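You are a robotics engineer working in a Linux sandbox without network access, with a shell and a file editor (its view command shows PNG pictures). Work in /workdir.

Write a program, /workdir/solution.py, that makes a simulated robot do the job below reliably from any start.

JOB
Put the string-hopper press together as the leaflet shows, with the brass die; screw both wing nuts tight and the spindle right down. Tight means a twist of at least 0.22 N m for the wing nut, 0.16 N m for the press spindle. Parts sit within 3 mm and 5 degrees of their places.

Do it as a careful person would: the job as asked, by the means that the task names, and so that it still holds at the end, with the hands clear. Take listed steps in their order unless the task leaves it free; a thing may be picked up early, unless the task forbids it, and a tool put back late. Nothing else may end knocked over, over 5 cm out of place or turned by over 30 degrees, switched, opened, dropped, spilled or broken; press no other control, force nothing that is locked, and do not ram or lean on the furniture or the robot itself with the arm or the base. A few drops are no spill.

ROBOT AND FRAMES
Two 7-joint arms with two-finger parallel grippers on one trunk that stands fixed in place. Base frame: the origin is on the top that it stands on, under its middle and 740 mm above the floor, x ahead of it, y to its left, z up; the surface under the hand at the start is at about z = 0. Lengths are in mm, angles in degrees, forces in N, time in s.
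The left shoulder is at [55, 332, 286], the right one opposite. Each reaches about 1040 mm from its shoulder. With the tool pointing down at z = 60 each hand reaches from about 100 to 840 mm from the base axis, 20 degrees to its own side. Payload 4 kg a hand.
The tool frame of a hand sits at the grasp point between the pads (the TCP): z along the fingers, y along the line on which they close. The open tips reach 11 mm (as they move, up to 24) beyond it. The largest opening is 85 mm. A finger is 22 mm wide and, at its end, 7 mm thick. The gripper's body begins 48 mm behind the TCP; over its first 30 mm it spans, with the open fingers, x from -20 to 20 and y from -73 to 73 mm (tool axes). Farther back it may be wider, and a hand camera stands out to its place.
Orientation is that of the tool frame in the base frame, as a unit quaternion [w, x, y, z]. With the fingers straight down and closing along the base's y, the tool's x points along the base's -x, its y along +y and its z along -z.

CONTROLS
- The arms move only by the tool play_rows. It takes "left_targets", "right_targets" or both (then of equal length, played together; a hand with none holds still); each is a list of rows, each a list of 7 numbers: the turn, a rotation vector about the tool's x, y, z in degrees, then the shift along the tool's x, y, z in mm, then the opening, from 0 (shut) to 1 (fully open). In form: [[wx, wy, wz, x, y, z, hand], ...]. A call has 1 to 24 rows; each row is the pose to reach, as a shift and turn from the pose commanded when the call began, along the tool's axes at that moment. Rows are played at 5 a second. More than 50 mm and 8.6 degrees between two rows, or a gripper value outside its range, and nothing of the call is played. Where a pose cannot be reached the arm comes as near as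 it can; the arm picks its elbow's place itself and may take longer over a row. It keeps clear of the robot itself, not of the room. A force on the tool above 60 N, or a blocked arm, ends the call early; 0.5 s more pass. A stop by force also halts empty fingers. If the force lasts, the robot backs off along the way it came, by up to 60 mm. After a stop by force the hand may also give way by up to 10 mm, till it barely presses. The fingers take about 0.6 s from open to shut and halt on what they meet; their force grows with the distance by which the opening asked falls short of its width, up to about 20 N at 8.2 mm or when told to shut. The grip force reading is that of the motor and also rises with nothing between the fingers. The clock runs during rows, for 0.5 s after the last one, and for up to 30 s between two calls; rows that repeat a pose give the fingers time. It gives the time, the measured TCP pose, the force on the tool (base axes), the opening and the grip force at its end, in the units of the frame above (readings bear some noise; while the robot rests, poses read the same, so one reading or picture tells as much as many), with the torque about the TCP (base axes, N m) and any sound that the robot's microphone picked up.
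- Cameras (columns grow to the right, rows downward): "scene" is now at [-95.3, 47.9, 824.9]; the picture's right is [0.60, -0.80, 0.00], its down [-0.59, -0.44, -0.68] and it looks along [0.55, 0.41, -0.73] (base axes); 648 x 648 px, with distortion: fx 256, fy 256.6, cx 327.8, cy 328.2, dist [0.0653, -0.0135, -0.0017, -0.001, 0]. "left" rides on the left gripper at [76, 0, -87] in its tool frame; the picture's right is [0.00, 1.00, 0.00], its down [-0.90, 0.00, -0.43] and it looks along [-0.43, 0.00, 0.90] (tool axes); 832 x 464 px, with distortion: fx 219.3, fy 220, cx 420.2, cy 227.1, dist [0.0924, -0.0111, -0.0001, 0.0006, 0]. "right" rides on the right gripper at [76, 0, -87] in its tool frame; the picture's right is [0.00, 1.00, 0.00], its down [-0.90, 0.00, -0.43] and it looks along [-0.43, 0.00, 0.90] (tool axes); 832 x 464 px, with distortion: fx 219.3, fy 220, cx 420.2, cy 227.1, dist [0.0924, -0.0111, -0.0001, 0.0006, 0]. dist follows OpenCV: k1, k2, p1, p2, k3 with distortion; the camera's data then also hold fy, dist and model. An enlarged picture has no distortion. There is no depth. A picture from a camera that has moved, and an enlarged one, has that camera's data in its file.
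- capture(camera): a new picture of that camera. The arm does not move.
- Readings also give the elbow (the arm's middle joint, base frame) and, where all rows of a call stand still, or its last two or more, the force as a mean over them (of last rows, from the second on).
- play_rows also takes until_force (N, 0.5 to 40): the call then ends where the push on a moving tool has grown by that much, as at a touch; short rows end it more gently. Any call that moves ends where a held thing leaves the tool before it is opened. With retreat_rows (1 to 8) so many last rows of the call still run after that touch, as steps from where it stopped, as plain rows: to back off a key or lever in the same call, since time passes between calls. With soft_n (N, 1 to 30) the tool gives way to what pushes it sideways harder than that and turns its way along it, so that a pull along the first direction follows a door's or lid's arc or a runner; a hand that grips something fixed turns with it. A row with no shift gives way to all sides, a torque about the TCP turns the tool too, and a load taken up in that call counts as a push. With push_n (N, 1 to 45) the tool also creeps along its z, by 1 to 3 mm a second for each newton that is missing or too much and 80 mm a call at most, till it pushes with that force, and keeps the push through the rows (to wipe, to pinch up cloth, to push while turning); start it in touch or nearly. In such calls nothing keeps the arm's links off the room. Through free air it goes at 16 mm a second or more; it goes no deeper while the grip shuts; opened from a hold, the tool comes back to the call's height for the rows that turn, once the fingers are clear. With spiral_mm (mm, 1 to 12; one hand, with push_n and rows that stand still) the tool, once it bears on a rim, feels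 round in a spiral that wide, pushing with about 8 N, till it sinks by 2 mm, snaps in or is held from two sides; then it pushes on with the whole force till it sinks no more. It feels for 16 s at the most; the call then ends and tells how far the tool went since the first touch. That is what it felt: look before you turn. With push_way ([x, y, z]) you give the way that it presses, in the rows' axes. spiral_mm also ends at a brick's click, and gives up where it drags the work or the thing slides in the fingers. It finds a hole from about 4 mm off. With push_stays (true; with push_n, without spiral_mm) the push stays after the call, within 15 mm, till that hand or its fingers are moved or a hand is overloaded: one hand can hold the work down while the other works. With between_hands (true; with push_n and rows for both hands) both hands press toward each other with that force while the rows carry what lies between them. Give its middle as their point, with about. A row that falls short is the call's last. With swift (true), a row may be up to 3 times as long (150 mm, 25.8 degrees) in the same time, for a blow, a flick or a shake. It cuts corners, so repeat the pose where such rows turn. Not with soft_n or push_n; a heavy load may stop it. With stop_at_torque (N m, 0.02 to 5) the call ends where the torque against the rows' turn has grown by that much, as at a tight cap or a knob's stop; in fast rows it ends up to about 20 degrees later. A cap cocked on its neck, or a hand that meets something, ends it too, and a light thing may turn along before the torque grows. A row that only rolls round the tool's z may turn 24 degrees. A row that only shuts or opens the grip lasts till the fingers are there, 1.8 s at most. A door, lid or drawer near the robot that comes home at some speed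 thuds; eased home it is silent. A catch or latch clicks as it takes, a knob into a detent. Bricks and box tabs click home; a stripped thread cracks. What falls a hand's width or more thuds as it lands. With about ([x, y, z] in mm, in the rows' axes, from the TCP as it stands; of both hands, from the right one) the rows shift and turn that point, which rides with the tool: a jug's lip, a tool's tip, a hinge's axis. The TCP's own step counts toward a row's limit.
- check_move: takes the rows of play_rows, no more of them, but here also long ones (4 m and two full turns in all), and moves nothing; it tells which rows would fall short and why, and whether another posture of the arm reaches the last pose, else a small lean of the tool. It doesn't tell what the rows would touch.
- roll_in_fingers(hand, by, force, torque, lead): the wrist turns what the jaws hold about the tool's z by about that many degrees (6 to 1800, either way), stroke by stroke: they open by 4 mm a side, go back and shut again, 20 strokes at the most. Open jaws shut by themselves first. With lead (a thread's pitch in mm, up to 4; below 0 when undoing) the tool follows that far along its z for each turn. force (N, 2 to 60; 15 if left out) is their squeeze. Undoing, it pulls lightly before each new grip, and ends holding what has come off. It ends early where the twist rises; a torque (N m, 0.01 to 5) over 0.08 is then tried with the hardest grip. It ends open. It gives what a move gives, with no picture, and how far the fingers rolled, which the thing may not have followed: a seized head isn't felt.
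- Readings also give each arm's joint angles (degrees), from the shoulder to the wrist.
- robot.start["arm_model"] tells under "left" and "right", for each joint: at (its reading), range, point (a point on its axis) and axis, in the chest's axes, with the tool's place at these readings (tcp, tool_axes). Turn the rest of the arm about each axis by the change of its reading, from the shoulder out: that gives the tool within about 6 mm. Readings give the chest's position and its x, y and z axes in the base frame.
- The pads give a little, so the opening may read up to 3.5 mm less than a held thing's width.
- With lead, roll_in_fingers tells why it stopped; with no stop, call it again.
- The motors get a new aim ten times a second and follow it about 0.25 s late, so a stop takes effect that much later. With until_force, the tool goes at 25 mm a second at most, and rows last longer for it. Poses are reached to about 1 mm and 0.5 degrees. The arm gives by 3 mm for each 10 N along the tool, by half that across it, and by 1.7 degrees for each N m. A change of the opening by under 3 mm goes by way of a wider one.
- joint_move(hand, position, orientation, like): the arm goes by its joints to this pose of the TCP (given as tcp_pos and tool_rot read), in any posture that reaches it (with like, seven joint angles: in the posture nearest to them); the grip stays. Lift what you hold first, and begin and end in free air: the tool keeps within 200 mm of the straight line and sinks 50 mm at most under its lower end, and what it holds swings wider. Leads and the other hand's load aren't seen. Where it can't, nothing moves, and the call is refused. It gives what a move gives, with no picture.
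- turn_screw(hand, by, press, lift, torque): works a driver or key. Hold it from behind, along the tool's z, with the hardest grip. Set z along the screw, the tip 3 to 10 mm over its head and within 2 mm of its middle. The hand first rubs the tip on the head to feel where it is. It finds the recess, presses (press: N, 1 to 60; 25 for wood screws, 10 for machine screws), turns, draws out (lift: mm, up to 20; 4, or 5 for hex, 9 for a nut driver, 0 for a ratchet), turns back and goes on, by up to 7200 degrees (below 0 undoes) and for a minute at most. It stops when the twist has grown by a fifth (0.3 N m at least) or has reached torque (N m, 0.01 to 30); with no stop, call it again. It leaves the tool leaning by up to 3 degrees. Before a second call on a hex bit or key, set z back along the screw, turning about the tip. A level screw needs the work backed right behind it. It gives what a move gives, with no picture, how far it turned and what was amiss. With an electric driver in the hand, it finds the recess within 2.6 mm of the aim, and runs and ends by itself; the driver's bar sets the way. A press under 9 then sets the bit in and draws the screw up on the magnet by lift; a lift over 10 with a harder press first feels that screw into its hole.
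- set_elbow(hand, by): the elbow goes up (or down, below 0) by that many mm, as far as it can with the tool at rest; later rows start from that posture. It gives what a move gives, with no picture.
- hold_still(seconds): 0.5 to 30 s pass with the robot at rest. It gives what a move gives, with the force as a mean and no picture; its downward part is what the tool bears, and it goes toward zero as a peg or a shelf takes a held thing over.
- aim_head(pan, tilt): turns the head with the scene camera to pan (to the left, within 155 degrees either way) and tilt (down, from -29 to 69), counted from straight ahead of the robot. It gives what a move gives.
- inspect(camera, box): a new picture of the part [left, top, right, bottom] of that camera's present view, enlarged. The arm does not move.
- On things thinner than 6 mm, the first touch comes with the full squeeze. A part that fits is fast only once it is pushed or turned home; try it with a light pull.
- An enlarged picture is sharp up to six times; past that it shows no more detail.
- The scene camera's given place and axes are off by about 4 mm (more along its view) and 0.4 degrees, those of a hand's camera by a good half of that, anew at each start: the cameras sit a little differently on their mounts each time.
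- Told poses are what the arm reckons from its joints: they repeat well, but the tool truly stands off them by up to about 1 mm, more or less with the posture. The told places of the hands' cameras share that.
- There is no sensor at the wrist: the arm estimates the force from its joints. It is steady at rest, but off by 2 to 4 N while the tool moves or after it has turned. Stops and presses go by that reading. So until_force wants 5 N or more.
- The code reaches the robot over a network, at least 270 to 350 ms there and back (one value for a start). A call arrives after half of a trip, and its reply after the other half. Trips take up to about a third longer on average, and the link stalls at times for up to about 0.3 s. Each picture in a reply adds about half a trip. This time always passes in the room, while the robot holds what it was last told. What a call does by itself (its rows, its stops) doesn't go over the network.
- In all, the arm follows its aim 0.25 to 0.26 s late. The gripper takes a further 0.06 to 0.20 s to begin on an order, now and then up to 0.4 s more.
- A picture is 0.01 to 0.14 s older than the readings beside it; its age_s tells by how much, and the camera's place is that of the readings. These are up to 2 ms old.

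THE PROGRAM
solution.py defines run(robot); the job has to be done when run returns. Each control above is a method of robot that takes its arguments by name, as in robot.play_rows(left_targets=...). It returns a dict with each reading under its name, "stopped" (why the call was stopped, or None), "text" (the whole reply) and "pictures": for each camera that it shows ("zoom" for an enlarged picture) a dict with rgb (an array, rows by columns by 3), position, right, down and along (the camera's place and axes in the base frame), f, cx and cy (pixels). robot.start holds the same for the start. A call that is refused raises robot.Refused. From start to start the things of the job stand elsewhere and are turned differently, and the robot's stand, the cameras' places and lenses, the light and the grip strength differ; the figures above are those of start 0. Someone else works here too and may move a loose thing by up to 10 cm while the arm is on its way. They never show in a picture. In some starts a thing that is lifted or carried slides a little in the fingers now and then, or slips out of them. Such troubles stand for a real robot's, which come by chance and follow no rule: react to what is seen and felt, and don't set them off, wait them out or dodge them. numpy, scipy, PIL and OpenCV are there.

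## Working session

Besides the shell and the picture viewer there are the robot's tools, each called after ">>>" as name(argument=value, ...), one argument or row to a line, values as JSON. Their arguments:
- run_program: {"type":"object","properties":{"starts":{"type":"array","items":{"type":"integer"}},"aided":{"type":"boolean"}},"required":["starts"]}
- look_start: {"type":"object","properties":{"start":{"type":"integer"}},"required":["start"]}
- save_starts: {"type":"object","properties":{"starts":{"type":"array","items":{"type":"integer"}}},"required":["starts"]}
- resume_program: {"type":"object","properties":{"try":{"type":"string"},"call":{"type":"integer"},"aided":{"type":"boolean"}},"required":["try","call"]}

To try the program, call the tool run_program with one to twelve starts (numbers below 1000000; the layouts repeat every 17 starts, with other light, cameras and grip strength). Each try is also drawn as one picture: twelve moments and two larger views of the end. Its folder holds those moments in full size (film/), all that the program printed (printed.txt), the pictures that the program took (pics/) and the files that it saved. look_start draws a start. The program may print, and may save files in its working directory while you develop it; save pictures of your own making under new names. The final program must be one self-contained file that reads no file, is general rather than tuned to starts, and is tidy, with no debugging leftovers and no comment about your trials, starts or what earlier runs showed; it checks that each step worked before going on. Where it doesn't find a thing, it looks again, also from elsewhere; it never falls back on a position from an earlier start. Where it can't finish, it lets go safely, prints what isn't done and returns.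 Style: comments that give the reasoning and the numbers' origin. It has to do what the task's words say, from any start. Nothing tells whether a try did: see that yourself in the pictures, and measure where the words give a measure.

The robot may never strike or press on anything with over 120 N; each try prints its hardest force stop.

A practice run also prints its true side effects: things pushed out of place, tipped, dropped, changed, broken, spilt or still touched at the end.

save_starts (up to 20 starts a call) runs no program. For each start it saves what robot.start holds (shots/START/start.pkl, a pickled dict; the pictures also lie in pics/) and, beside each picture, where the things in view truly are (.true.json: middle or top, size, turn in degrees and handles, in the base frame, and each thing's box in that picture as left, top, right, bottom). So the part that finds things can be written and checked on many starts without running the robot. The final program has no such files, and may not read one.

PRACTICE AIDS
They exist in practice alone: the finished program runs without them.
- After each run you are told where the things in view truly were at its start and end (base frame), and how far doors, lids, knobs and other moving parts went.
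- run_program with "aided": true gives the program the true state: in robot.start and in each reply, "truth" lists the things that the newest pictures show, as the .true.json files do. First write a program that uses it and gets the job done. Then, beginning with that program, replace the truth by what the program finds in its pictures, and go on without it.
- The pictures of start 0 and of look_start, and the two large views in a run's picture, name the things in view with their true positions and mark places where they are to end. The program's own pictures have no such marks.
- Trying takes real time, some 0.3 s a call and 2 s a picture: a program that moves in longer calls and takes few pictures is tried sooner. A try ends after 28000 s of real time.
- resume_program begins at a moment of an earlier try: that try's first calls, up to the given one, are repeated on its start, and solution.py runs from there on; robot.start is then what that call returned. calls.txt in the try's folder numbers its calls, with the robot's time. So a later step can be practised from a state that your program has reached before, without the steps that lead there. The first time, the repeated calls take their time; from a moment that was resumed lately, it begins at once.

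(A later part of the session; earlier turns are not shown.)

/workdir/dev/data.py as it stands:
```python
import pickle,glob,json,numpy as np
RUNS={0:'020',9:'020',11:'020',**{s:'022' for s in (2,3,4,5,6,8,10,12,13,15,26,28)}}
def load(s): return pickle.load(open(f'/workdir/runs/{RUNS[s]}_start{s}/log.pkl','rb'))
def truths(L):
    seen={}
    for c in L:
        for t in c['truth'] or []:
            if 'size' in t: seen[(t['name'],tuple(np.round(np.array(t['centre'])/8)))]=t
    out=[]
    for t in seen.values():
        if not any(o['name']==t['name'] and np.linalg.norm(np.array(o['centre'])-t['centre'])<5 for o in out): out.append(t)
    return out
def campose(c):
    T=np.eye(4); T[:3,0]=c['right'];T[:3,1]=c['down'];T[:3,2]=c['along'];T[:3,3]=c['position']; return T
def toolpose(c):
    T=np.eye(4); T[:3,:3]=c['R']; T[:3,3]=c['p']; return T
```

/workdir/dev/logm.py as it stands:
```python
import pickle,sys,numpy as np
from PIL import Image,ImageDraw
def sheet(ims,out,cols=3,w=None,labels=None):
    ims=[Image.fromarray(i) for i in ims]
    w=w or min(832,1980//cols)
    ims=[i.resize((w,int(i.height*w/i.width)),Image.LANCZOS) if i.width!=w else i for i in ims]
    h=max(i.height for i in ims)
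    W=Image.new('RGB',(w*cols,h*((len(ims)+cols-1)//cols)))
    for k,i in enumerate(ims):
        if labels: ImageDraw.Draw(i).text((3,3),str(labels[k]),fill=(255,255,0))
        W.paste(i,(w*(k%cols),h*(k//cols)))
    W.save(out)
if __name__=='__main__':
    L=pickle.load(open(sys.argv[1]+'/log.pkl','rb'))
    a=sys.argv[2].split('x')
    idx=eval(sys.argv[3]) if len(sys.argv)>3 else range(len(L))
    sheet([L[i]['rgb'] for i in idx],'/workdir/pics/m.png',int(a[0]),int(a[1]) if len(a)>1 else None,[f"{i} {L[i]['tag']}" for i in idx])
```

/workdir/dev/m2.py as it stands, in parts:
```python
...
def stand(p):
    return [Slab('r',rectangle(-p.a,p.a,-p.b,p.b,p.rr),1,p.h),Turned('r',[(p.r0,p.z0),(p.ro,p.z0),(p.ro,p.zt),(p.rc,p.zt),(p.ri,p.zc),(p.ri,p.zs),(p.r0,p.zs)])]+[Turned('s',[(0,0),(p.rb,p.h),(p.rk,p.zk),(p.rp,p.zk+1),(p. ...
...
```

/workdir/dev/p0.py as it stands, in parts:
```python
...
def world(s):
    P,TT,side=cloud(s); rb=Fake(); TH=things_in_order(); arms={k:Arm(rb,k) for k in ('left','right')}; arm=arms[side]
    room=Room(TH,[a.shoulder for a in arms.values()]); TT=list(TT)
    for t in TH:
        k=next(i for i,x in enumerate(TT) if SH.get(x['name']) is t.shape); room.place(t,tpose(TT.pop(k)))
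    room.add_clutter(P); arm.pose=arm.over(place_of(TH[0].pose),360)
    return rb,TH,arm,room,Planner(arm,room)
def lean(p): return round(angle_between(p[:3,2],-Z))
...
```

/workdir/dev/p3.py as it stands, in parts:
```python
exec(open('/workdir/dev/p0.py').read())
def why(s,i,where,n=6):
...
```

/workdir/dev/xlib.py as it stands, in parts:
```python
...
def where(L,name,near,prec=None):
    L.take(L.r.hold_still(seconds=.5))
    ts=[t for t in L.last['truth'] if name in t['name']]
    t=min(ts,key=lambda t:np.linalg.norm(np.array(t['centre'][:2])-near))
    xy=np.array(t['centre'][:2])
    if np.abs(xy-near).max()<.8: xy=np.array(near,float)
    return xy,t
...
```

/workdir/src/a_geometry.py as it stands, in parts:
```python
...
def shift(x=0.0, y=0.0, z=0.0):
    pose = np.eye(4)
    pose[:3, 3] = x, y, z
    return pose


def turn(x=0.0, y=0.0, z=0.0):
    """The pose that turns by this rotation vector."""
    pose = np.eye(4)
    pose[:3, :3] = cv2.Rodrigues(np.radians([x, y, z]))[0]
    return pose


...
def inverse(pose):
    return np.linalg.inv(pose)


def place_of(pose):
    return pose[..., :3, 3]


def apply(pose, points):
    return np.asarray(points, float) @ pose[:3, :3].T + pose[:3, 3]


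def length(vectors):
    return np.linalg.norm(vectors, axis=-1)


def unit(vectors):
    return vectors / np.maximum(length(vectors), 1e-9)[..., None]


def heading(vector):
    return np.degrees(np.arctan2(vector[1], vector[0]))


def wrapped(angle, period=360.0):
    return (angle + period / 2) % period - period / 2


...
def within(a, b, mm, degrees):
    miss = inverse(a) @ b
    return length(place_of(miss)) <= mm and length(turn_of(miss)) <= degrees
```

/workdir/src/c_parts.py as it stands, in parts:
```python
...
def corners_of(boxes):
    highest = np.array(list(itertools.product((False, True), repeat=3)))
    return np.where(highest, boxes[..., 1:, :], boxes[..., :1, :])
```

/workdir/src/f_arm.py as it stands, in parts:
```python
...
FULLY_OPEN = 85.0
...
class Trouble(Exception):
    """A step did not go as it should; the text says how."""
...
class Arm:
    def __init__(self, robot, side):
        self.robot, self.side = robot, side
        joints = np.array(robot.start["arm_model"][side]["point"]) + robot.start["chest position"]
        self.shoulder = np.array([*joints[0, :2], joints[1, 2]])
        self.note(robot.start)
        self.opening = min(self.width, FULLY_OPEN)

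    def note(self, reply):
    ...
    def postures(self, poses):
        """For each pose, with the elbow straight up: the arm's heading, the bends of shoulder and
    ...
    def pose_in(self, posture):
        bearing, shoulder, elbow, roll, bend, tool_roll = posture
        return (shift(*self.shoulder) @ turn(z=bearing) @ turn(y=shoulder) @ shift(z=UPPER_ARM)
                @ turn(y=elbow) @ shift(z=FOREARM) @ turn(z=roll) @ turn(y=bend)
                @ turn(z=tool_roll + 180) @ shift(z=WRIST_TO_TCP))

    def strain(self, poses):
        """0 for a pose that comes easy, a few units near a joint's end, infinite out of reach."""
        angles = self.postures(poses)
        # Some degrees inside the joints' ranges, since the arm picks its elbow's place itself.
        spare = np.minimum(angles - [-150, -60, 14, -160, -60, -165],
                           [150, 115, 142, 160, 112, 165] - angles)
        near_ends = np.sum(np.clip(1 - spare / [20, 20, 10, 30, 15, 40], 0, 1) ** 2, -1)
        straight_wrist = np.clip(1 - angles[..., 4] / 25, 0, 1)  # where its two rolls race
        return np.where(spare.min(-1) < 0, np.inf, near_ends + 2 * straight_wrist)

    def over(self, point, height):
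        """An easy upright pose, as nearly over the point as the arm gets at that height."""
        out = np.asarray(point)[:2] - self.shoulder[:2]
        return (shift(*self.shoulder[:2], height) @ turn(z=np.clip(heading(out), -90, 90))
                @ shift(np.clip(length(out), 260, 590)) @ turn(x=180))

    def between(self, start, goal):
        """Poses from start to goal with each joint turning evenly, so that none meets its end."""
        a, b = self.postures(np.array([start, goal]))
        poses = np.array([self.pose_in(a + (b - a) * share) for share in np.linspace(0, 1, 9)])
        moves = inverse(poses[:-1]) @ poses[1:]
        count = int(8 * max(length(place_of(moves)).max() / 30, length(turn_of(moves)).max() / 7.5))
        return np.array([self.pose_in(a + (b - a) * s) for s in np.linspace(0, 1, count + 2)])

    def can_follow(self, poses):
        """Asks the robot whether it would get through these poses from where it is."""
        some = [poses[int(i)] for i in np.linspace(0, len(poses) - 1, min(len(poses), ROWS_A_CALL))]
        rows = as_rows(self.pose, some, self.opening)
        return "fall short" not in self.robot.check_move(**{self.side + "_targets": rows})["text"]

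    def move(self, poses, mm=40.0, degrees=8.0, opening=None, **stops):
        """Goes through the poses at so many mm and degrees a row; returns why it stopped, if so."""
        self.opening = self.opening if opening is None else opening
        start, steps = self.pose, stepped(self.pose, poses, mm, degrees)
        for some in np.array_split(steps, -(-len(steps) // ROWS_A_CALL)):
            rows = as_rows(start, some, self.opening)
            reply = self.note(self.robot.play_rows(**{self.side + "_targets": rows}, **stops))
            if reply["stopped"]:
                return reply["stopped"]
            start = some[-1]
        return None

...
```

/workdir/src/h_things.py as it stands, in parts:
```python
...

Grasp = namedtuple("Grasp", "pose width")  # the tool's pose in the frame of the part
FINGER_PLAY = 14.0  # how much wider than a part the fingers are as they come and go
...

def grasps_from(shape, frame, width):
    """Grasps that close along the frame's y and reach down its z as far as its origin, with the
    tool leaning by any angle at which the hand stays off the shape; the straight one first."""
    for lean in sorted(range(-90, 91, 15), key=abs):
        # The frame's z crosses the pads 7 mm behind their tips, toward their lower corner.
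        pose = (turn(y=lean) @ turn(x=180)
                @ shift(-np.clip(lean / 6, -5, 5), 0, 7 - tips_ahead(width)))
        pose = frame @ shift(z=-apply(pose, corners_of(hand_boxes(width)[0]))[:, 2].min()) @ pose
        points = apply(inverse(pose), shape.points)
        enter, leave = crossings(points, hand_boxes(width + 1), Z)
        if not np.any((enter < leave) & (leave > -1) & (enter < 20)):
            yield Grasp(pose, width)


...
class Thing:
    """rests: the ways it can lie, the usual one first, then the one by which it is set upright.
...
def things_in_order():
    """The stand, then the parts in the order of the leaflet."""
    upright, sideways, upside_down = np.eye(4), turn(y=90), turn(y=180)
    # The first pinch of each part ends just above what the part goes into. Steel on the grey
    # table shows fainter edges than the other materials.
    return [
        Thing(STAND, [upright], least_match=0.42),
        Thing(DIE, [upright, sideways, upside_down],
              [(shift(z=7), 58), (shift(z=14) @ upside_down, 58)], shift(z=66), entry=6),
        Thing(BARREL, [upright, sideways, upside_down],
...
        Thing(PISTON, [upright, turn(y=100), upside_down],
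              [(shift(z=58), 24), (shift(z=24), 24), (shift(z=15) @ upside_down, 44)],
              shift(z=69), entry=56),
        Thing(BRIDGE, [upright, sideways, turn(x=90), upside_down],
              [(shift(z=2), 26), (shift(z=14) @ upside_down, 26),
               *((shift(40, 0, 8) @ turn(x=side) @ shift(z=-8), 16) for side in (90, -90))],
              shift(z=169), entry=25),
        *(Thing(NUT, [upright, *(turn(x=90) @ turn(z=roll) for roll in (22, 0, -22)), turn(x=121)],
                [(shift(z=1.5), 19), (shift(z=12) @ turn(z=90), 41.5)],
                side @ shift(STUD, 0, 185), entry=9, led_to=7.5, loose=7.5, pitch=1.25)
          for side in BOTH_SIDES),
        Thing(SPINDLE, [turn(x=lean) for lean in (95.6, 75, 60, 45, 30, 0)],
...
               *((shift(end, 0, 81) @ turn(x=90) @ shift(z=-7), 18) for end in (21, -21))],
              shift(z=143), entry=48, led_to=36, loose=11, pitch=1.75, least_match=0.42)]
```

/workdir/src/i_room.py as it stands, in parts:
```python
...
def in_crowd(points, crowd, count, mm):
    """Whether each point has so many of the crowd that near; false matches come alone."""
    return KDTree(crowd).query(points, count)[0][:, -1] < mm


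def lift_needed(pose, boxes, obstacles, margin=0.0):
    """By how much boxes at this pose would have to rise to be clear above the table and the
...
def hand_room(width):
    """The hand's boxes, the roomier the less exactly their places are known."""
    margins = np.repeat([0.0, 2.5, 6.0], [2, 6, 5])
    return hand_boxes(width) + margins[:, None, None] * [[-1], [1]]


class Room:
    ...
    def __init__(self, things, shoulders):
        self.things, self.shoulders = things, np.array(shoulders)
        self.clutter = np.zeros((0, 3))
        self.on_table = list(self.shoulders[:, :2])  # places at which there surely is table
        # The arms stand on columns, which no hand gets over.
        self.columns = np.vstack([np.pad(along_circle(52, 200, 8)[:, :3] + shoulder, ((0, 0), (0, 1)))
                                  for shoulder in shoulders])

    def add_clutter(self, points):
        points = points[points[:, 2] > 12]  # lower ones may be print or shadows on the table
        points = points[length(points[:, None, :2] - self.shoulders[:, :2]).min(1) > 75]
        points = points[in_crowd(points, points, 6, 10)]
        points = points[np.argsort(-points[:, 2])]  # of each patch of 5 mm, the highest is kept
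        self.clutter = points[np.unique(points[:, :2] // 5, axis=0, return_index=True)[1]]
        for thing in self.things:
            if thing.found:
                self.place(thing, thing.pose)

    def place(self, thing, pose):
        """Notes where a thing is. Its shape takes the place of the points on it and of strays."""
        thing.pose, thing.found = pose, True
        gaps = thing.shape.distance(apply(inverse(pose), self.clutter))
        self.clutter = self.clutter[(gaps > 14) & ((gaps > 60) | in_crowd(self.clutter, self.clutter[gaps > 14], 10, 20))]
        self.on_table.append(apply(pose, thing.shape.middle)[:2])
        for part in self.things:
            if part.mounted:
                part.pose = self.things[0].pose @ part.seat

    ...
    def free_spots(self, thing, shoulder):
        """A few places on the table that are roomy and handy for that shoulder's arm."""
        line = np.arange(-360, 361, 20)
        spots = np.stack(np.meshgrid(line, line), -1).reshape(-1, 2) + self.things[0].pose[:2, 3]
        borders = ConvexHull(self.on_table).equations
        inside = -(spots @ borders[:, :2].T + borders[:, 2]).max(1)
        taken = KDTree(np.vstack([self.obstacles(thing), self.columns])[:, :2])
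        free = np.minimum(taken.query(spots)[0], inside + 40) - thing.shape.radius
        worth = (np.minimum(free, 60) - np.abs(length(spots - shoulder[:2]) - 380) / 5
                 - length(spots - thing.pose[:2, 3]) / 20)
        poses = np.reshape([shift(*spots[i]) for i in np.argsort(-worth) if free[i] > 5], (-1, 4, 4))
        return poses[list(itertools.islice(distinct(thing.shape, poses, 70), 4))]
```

View /workdir/pics/m.png

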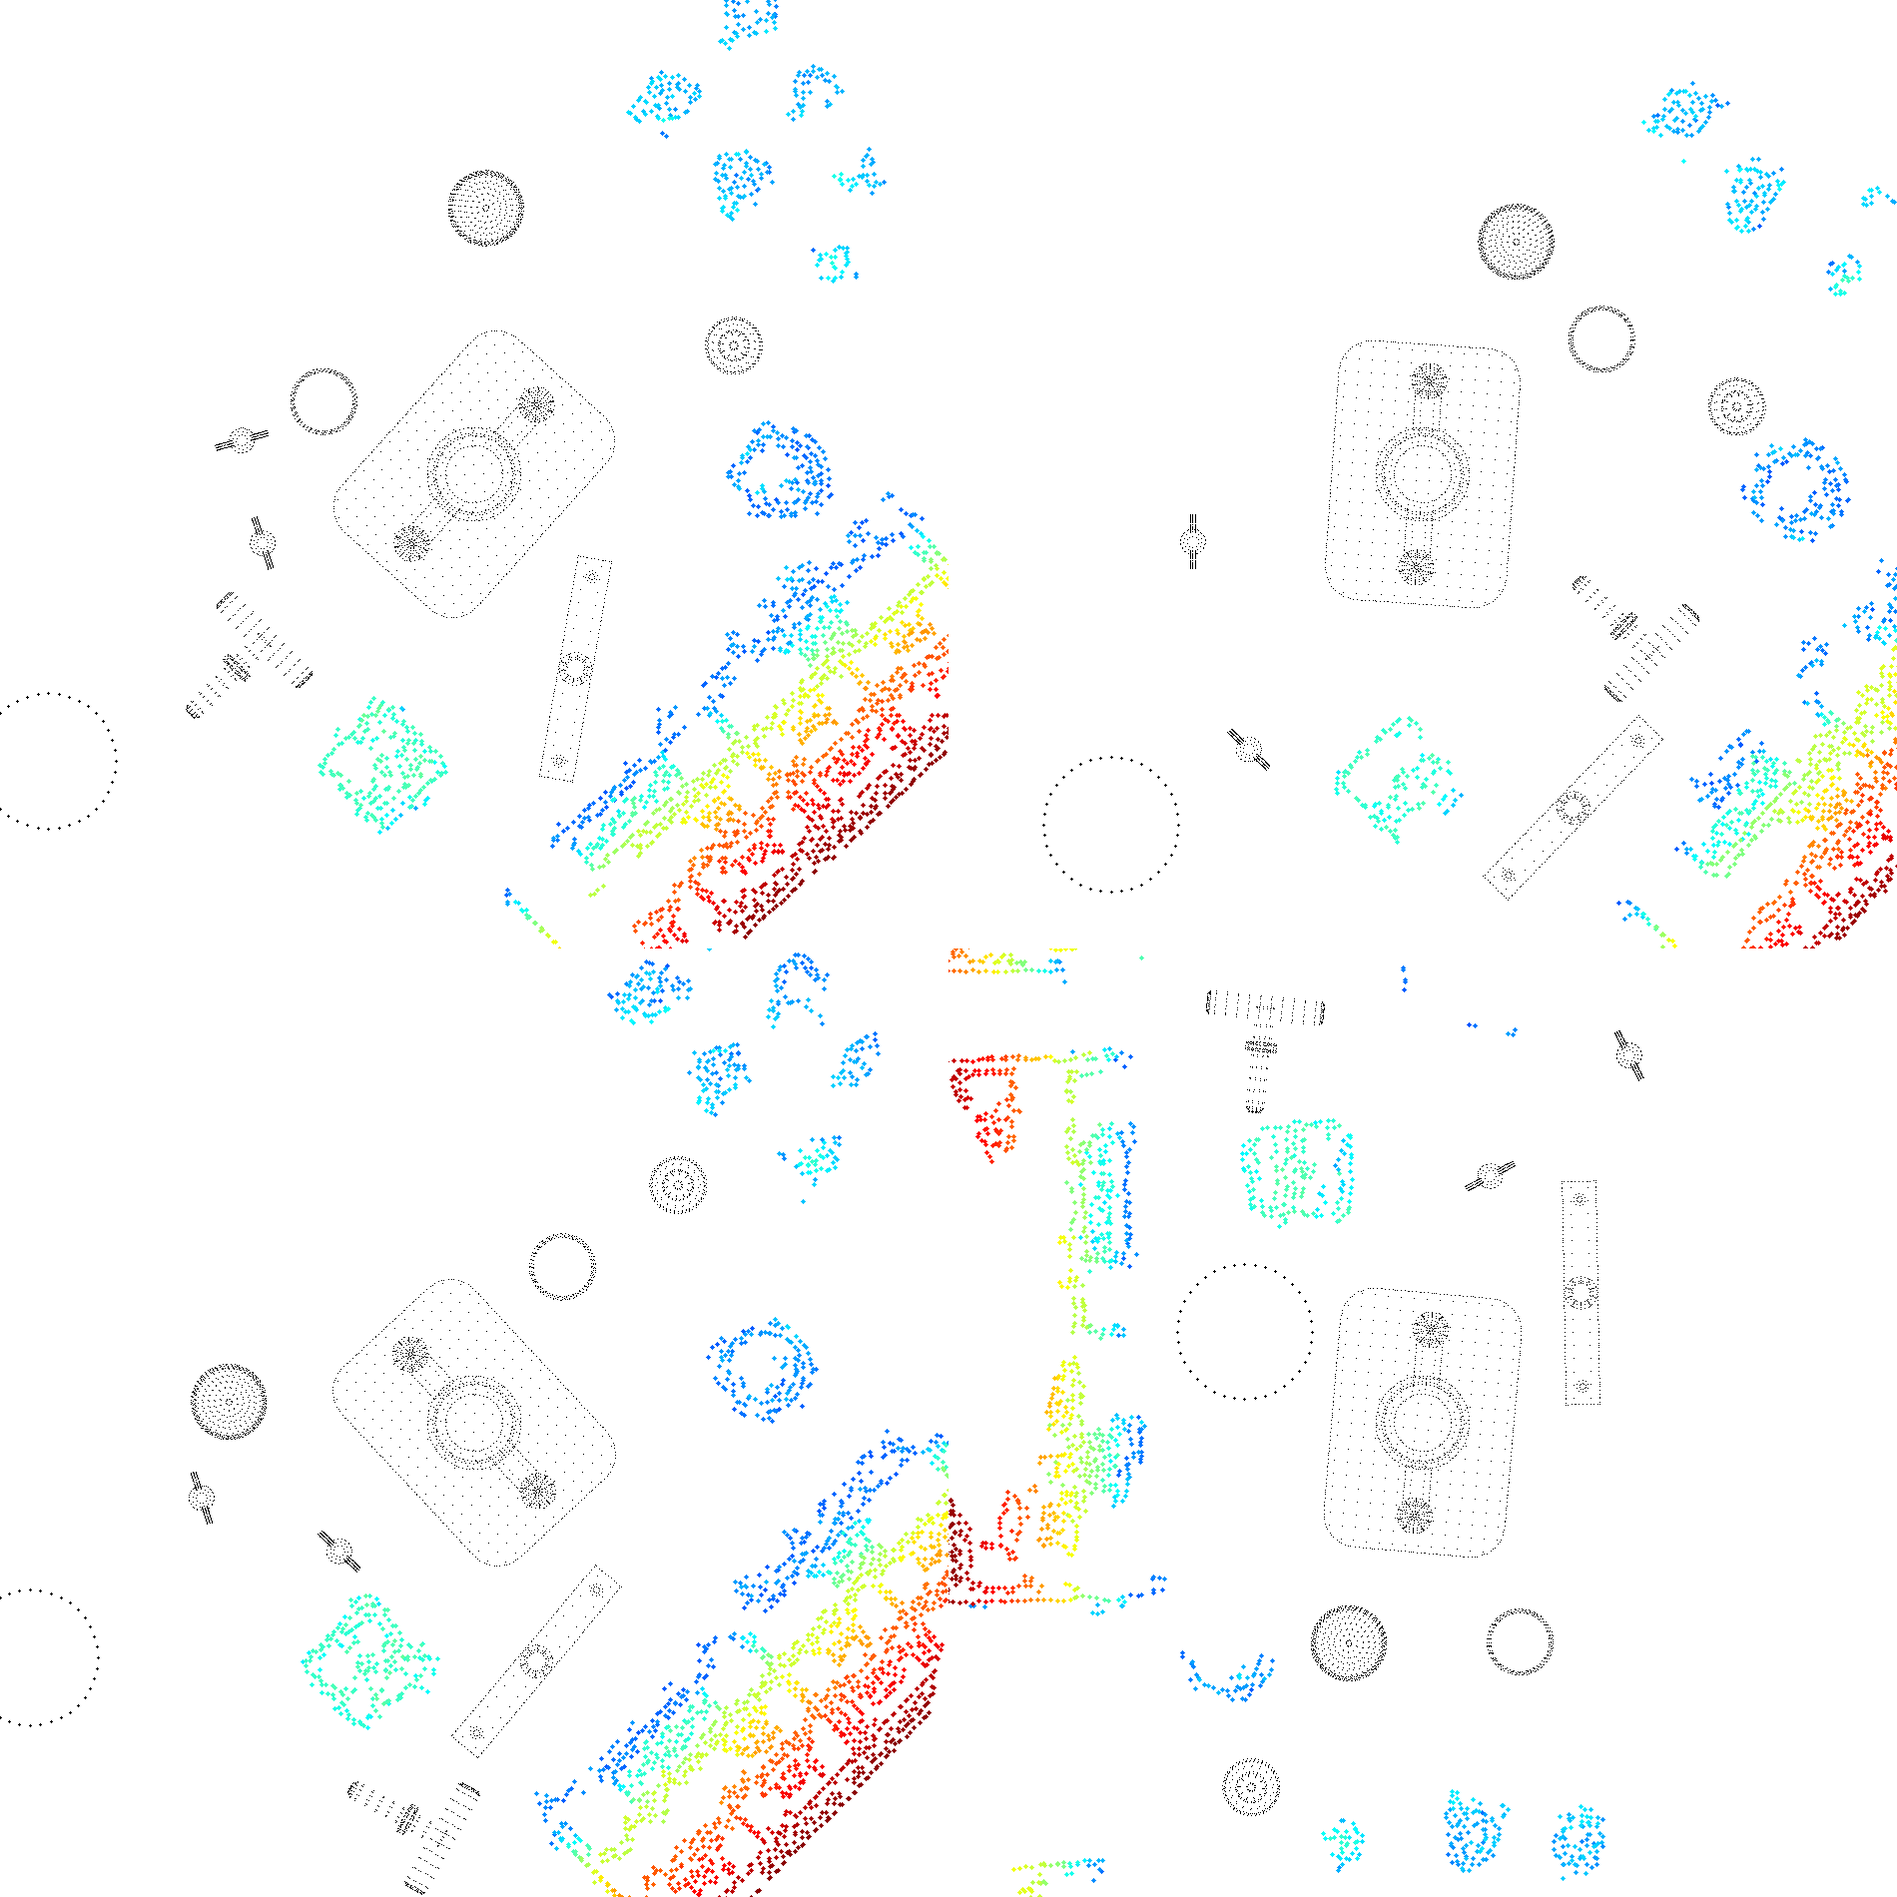

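```bash
cd /workdir && cat > src/j_plan.py <<'E'
# ---------------------------------------------------------------------------------------------
# Planning: which arm, which grasp, which way through the air.
# ---------------------------------------------------------------------------------------------

HOVER, NEAR = 100.0, 45.0  # how far back from a grasp the hand stops to look
HEADINGS = np.array([turn(z=angle) for angle in range(0, 360, 15)])

# poses: of the tool, where it takes the part (unless it has it) and where it leaves it.
Plan = namedtuple("Plan", "cost arm grasp poses to_press", defaults=[None] * 4)


def effort(arm, poses):
    """About 1 for a tool that leans by 30 degrees; infinite for a pose out of reach."""
    lean = np.degrees(np.arccos(np.clip(-poses[..., 2, 2], -1, 1)))
    one_finger_lower = np.abs(poses[..., 2, 1])
    return (np.maximum(arm.strain(poses), arm.strain(poses @ shift(z=-HOVER)))
            + np.where(lean < 95, lean / 40 + (lean / 60) ** 2, np.inf) + 4 * one_finger_lower)


class Planner:
    def __init__(self, arms, room):
        self.arms, self.room, self.stand = arms, room, room.things[0]

    def screwing_arm(self, part):
        return min(self.arms, key=lambda arm: effort(
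            arm, self.stroke_start(arm, part, 0) @ part.grasps[0].pose) + 2 * arm.parked)

    def stroke_start(self, arm, part, height):
        """A screw's pose from which half a turn keeps the wrist in the middle of its range."""
        axis = place_of(self.stand.pose @ part.seat)
        return shift(*axis + height * Z) @ turn(z=heading(axis - arm.shoulder) + 90)

    def on_press(self, arm, part):
        """The poses at which the hand may leave the part on the press."""
        if part.shape is NUT:
            return self.stroke_start(arm, part, part.led_to)[None]
        return (self.stand.pose @ part.seat @ shift(z=part.led_to)
                @ (HEADINGS if part.pitch else part.symmetries))

    def on_table(self, part, rest):
        spots = self.room.free_spots(part, self.arms[0].shoulder)
        return np.reshape([spot @ HEADINGS @ rest @ side for spot in spots for side in BOTH_SIDES],
                          (-1, 4, 4))

    def transfer(self, arms, part, grasps, *starts, to_press=True):
        """The best plan to take the part onto the press, or else to where it lies better.
        starts: its pose in all its symmetries, if it is not yet held."""
        # A nut is given its first turn before it is let go, so the tool has to be on its axis.
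        final = [grasp for grasp in grasps if to_press and (
            part.shape is not NUT or within(grasp.pose, part.grasps[0].pose, 5, 10))]
        best = Plan(np.inf)
        for detour, rest in zip((0, 5, 15), (None, *part.rests)):
            for arm in sorted(arms, key=lambda each: each.parked):
                extra = detour + 2 * arm.parked
                if extra < best.cost:
                    goals = self.on_table(part, rest) if detour else self.on_press(arm, part)
                    plan = self.cheapest(arm, part, grasps if detour else final, [*starts, goals],
                                         best.cost - extra)
                    best = plan._replace(cost=plan.cost + extra, to_press=not detour) if plan else best
        if best.arm is None:
            raise Trouble("the hands find no way to move it")
        return best

    def cheapest(self, arm, part, grasps, stations, limit):
        """The grasp that does best at one of the part's poses of each station, if it costs less
        than the limit. The slow tests are made only on what is in the lead."""
        if not grasps or not all(map(len, stations)):
            return None
        obstacles = np.vstack([self.room.obstacles(part), self.room.columns])

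        def blocked(pose, width):
            boxes, pose = hand_room(width + FINGER_PLAY), shift(z=1.5) @ pose
            return lift_needed(pose, hand_room(width), obstacles) or any(
                lift_needed(pose @ shift(z=-back), boxes, obstacles)
                for back in (0, 15, 30, 50, 75, HOVER))

        def tight(pose, width):
            return lift_needed(shift(z=12) @ pose, hand_room(width + FINGER_PLAY), obstacles, 7)

        tests = ((blocked, np.inf), (tight, 1.5), (lambda pose, _: arm.refuses(pose), np.inf))
        tools = [poses @ np.array([grasp.pose for grasp in grasps])[:, None] for poses in stations]
        costs = [effort(arm, poses) + [[grasp.cost / 2] for grasp in grasps] for poses in tools]
        passed = [np.zeros(cost.shape, int) for cost in costs]
        while (totals := sum(cost.min(1) for cost in costs)).min() < limit:
            g = totals.argmin()
            leads = [(g, cost[g].argmin()) for cost in costs]
            count, k = min((done[lead], k) for k, (done, lead) in enumerate(zip(passed, leads)))
            if count == len(tests):
                return Plan(totals[g], arm, grasps[g], [poses[i] for poses, i in zip(tools, leads)])
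            test, penalty = tests[count]
            costs[k][leads[k]] += penalty if test(tools[k][leads[k]], grasps[g].width) else 0
            passed[k][leads[k]] += 1
        return None

    def way(self, arm, goal, bodies, but, floor):
        """Poses that lead up, across and down to the goal, no higher than need be. bodies: boxes
        that ride with the tool, each with its pose in the tool frame. floor: their least height."""
        poses, obstacles = arm.between(arm.pose, goal), self.room.obstacles(but)
        out = poses[:, :2, 3] - arm.shoulder[:2]
        # This far from its column, the hand may turn freely even with the bridge in it.
        poses[:, :2, 3] += unit(out) * np.maximum(180 - length(out), 0)[:, None]
        poses[:, 2, 3] = min(arm.pose[2, 3], goal[2, 3])
        lifts = np.array([max(max(lift_needed(pose @ frame, boxes, obstacles, 18),
                                  floor - apply(pose @ frame, corners_of(boxes))[..., 2].min())
                              for frame, boxes in bodies) for pose in poses])
        rising, falling = np.maximum.accumulate(lifts), np.maximum.accumulate(lifts[::-1])[::-1]
        # Each height is reached a step early and kept a step longer, so that no corner is cut.
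        poses[:, 2, 3] += np.minimum([*rising[1:], rising[-1]], [falling[0], *falling[:-1]])
        return [*poses, goal]


E
python3 - <<'E'
s=open('src/f_arm.py').read()
old=s[s.index("        # Some degrees inside the joints' ranges"):s.index("    def over(")]
new='''        # Some degrees inside the joints' ranges. The last roll gets all the way round, since the
        # arm swings its elbow aside when that joint nears its end.
        spare = np.minimum(angles - [-150, -60, 14, -160, -60, -185],
                           [150, 115, 142, 160, 112, 185] - angles)
        near_ends = np.sum(np.clip(1 - spare / [20, 20, 10, 30, 15, 150], 0, 1) ** 2, -1)
        straight_wrist = np.clip(1 - angles[..., 4] / 25, 0, 1)  # where its two rolls race
        return np.where(spare.min(-1) < 0, np.inf, near_ends + 2 * straight_wrist)

'''
s=s.replace(old,new)
s=s.replace('''        poses = np.array([self.pose_in(a + (b - a) * share)''','''        if abs(a[5]) > 120:
            a[5] = self.joints[6] + wrapped(a[5] - self.joints[6])
        poses = np.array([self.pose_in(a + (b - a) * share)''')
s=s.replace('''    def move(self''','''    def refuses(self, pose):
        """Whether the robot has said, now or before, that this arm can't come down to the pose.
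        It is not asked about a parked arm, in whose way the other may just be."""
        if any(within(known, pose, 10, 5) for known in self.refused):
            return True
        above = shift(z=max(0, 150 - pose[2, 3])) @ pose
        if self.parked or self.can_follow([*self.between(self.pose, above), pose]):
            return False
        self.refused.append(pose)
        return True

    def move(self''')
s=s.replace("        self.opening = min(self.width, FULLY_OPEN)\n","        self.opening, self.parked, self.refused = FULLY_OPEN, False, []\n")
open('src/f_arm.py','w').write(s)

s=open('src/h_things.py').read()
s=s.replace('"pose width")  # the','"pose width cost")  # the')
s=s.replace("def grasps_from(shape, frame, width):","def grasps_from(shape, frame, width, cost=0.0):").replace("Grasp(pose, width)","Grasp(pose, width, cost)")
old=s[s.index("    # The first pinch of each"):]
new='''    # The first pinch of each part ends just above what the part goes into; those off its middle
    # or on a slim spot cost extra. Steel on the grey table shows fainter edges than the rest.
    return [
        Thing(STAND, [upright], least_match=0.42),
        Thing(DIE, [upright, sideways, upside_down],
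              [(shift(z=7), 58), (shift(z=14) @ upside_down, 58)], shift(z=66), entry=6),
        Thing(BARREL, [upright, sideways, upside_down],
              [(shift(z=28), 51), (shift(z=28) @ upside_down, 51)], shift(z=69), entry=13),
        Thing(PISTON, [upright, turn(y=100), upside_down],
              [(shift(z=58), 24), (shift(z=24), 24), (shift(z=15) @ upside_down, 44)],
              shift(z=69), entry=56),
        Thing(BRIDGE, [upright, sideways, turn(x=90), upside_down],
              [(shift(z=2), 26), (shift(z=14) @ upside_down, 26),
               *((shift(aside, 0, 2), 26, 3) for aside in (16, -16)),
               *((shift(26, 0, 8) @ turn(x=side) @ shift(z=-8), 16, 3) for side in (90, -90))],
              shift(z=169), entry=25),
        *(Thing(NUT, [upright, *(turn(x=90) @ turn(z=roll) for roll in (22, 0, -22)), turn(x=121)],
                [(shift(z=1.5), 19), (shift(z=12) @ turn(z=90), 41.5, 3),
                 *((shift(z=1.5) @ turn(z=askew), 19, 1) for askew in (24, -24))],
                side @ shift(STUD, 0, 185), entry=9, led_to=7.5, loose=7.5, pitch=1.25)
          for side in BOTH_SIDES),
        Thing(SPINDLE, [turn(x=lean) for lean in (95.6, 75, 60, 45, 30, 0)],
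              [(shift(z=75), 18), (shift(z=14) @ turn(z=90), 13.4),
               *((shift(end, 0, 81) @ turn(x=90) @ shift(z=-7), 18, 3) for end in (21, -21))],
              shift(z=143), entry=48, led_to=36, loose=11, pitch=1.75, least_match=0.42)]


'''
s=s.replace(old,new)
open('src/h_things.py','w').write(s)

s=open('src/i_room.py').read()
s=s.replace("        self.on_table = list(self.shoulders[:, :2])  # places at which there surely is table\n","        self.table = None  # the borders of a piece of the plane that surely is table\n")
s=s.replace("        self.on_table.append(apply(pose, thing.shape.middle)[:2])\n","")
s=s.replace('''        for thing in self.things:
            if thing.found:
                self.place(thing, thing.pose)
''','''        near = self.clutter[length(self.clutter - place_of(self.things[0].pose)) < 500]
        on_table = [self.columns[:, :3], near[in_crowd(near, near, 20, 20)]]
        for thing in self.things:
            if thing.found:
                self.place(thing, thing.pose)
                on_table.append(apply(thing.pose, thing.shape.points))
        self.table = ConvexHull(np.vstack(on_table)[:, :2]).equations
''')
old=s[s.index("        borders = ConvexHull(self.on_table)"):s.index("        poses = np.reshape([shift(*spots[i])")]
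new='''        spots = spots[np.abs(length(spots - shoulder[:2]) - 450) < 160]  # for an upright tool
        inside = -(spots @ self.table[:, :2].T + self.table[:, 2]).max(1)
        taken = KDTree(np.vstack([self.obstacles(thing), self.columns])[:, :2])
        free = np.minimum(taken.query(spots)[0], 2 * inside) - thing.shape.radius
        worth = np.minimum(free, 60) - length(spots - thing.pose[:2, 3]) / 10
'''
s=s.replace(old,new).replace("poses, 70), 4))]","poses, 90), 5))]")
open('src/i_room.py','w').write(s)

s=open('dev/p0.py').read()
s=s.replace("    return rb,TH,arm,room,Planner(arm,room)","    other=[a for a in arms.values() if a is not arm][0]; other.parked=True\n    return rb,TH,arm,room,Planner([arm,other],room)")
open('dev/p0.py','w').write(s)
E
cat > dev/p1.py <<'E'
exec(open('/workdir/dev/p0.py').read())
def do(pl,room,part,out):
    for k in range(5):
        try: p=pl.transfer(pl.arms,part,part.grasps,part.pose@part.symmetries)
        except Trouble: out.append(part.name+' FAIL'); return False
        g,(a,b),on,arm=p.grasp,p.poses,p.to_press,p.arm
        for x in pl.arms: x.parked=x is not arm
        arm.pose=a; arm.joints[6]=arm.postures(a)[5]; pts=part.shape.points
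        w=pl.way(arm,shift(z=part.entry+25-part.led_to if on else 15)@b,[(np.eye(4),hand_room(g.width)),(inverse(g.pose),np.array([[pts.min(0),pts.max(0)]]))],part,35)
        sn=arm.strain(np.array(w)).max()
        if p.cost>1 or sn>1.5 or arm is not pl.arms[0]: out.append(f"{part.name[-4:]}{'' if arm is pl.arms[0] else '*'} w{g.width}{'+' if g.cost else ''} {lean(a)}/{lean(b)}{'' if on else ' T'} j{arm.postures(a)[5]:.0f}/{arm.postures(b)[5]:.0f} c{p.cost:.1f} s{sn:.1f}")
        arm.pose=b@shift(z=-45); arm.joints[6]=arm.postures(b)[5]; room.place(part,b@inverse(g.pose))
        if on: part.mounted=True; room.place(part,part.pose); return True
    out.append('LOOP'); return False
if __name__=='__main__':
  for s in list(RUNS)[:13]:
    rb,TH,arm,room,pl=world(s); out=[]; t0=time.time()
    for part in TH[1:]: do(pl,room,part,out)
    print(s,' | '.join(out),rb.n,round(time.time()-t0,1))
E
python3 dev/p1.py
```

```text
0  die w58 0/0 j33/37 c1.5 s0.0 |  nut w19 30/30 T j-4/11 c7.0 s0.0 |  nut w19 0/0 j31/-90 c1.0 s0.3 |  nut w19 45/45 T j3/5 c8.4 s0.0 |  nut w19 0/0 j16/-90 c1.0 s0.3 | ndle w18+ 16/16 T j153/28 c10.4 s0.6 | ndle w13.4 36/60 j131/-29 c4.2 s0.4 22 1.8
9  die w58 15/15 T j11/24 c5.9 s0.0 |  die w58 0/0 T j34/24 c5.8 s0.2 |  die w58 0/0 T j24/24 c5.0 s0.0 |  die w58 0/0 T j24/24 c5.0 s0.0 |  die w58 0/0 T j24/24 c5.0 s0.0 | LOOP | rrel w51 15/15 j26/17 c1.8 s0.3 | ston w24 15/15 j24/-11 c1.1 s0.0 | idge w26 15/15 j-25/38 c1.7 s0.2 |  nut w19 15/15 T j2/15 c5.9 s0.0 |  nut w19 0/0 j30/-90 c1.1 s0.9 | ndle* w13.4 6/6 T j9/30 c8.8 s0.0 | ndle* w13.4 36/60 j-36/114 c4.2 s0.3 24 3.7
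11  die w58 0/0 j-6/27 c1.5 s0.0 | idge w26 15/15 j81/-24 c3.5 s0.7 |  nut w19 0/0 j17/-90 c1.5 s0.6 |  nut* w41.5+ 15/15 T j-40/32 c10.9 s0.0 |  nut w19 0/0 j18/-90 c3.3 s0.4 | ndle w18+ 47/16 T j-101/33 c14.6 s1.1 | ndle w13.4 36/60 j133/-25 c4.2 s0.4 18 1.9
2  die w58 0/0 j-32/-12 c1.5 s0.0 |  nut w19 15/15 T j14/32 c6.0 s0.1 |  nut w19 15/15 T j13/32 c6.8 s0.0 | ndle w13.4 36/60 j178/26 c4.7 s0.9 18 1.4
3  die w58 0/0 j29/57 c1.5 s0.0 |  nut w19 15/15 T j3/26 c5.9 s0.0 |  nut w19+ 30/30 T j-3/-7 c8.0 s0.0 | ndle w13.4 21/75 j-169/-18 c4.9 s0.8 18 1.6
4  die w58 0/0 T j20/35 c5.4 s0.0 |  die w58 0/0 T j35/35 c5.0 s0.0 |  die w58 0/0 T j35/35 c5.0 s0.0 |  die w58 0/0 T j35/35 c5.0 s0.0 |  die w58 0/0 T j35/35 c5.0 s0.0 | LOOP | idge* w26 0/0 j-144/19 c2.5 s0.5 |  nut* w19 0/0 j-71/-90 c0.2 s0.1 |  nut* w19 0/0 j-51/-90 c1.2 s0.1 | ndle* w13.4 31/60 j-10/-134 c4.0 s0.4 32 4.3
5  die w58 0/0 j26/-18 c1.5 s0.0 | idge w26 0/0 j-20/-78 c1.6 s0.1 |  nut w19+ 30/30 T j6/-6 c8.0 s0.0 |  nut w19 0/0 j-79/-90 c2.0 s1.0 | ndle w13.4 6/6 T j34/24 c5.6 s0.0 | ndle w13.4 6/6 T j24/24 c5.3 s0.0 | ndle w13.4 6/6 T j24/24 c5.3 s0.0 | ndle w13.4 6/6 T j24/24 c5.3 s0.0 | ndle w13.4 6/6 T j24/24 c5.3 s0.0 | LOOP 34 2.4
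6  die w58 0/0 j27/46 c1.5 s0.0 |  nut w19 0/0 j43/-90 c1.3 s0.4 |  nut w19 15/15 T j-19/6 c6.3 s0.0 | ndle w18+ 45/45 T j178/121 c13.6 s1.1 | ndle w13.4 6/6 T j-23/16 c5.3 s0.0 | ndle w13.4 21/75 j13/158 c4.9 s0.6 24 1.7
8  die w58 0/0 j28/54 c3.2 s0.8 |  nut w19 15/15 T j7/15 c6.1 s0.1 |  nut w19 0/0 j31/-90 c1.0 s0.2 |  nut w41.5+ 15/15 T j-11/25 c9.0 s0.0 | ndle w13.4 6/90 j-105/-11 c6.9 s0.2 18 1.9
10  die w58 0/0 j-25/22 c1.5 s0.0 |  nut w19 15/15 T j-6/24 c5.9 s0.0 |  nut* w19 30/30 T j-88/18 c9.1 s0.1 |  nut w19 0/0 j-40/-90 c2.8 s0.1 | ndle w13.4 36/60 j-152/-27 c4.4 s0.6 14 1.8
12  die w58 15/15 T j-1/12 c5.9 s0.0 |  die w58 0/0 j-0/15 c1.5 s0.0 |  nut w19+ 30/30 T j-7/-11 c8.2 s0.0 |  nut w19 30/30 T j-4/-15 c7.2 s0.2 | ndle w13.4 21/21 T j3/17 c6.3 s0.0 | ndle w13.4 6/6 T j27/34 c5.3 s0.0 | ndle w13.4 6/6 T j34/12 c5.3 s0.0 | ndle w13.4 6/6 T j12/12 c5.3 s0.0 | ndle w13.4 6/6 T j12/12 c5.3 s0.0 | LOOP 38 3.7
13  die w58 15/15 T j-2/32 c6.3 s0.2 |  die w58 0/0 j26/58 c1.5 s0.0 |  nut* w19+ 0/0 T j40/27 c9.6 s0.0 |  nut w19 0/0 j-84/-90 c3.2 s0.4 | wing nut FAIL | ndle w13.4 21/75 j-157/-19 c5.5 s0.3 16 2.1
15  die w58 0/0 j27/-58 c1.5 s0.0 |  nut w19 45/45 T j-0/-16 c8.4 s0.1 |  nut w41.5+ 30/30 T j-9/28 c10.1 s0.0 | ndle w18+ 6/6 T j54/30 c9.2 s0.0 | ndle w13.4 21/75 j140/21 c4.6 s0.5 22 2.0
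```

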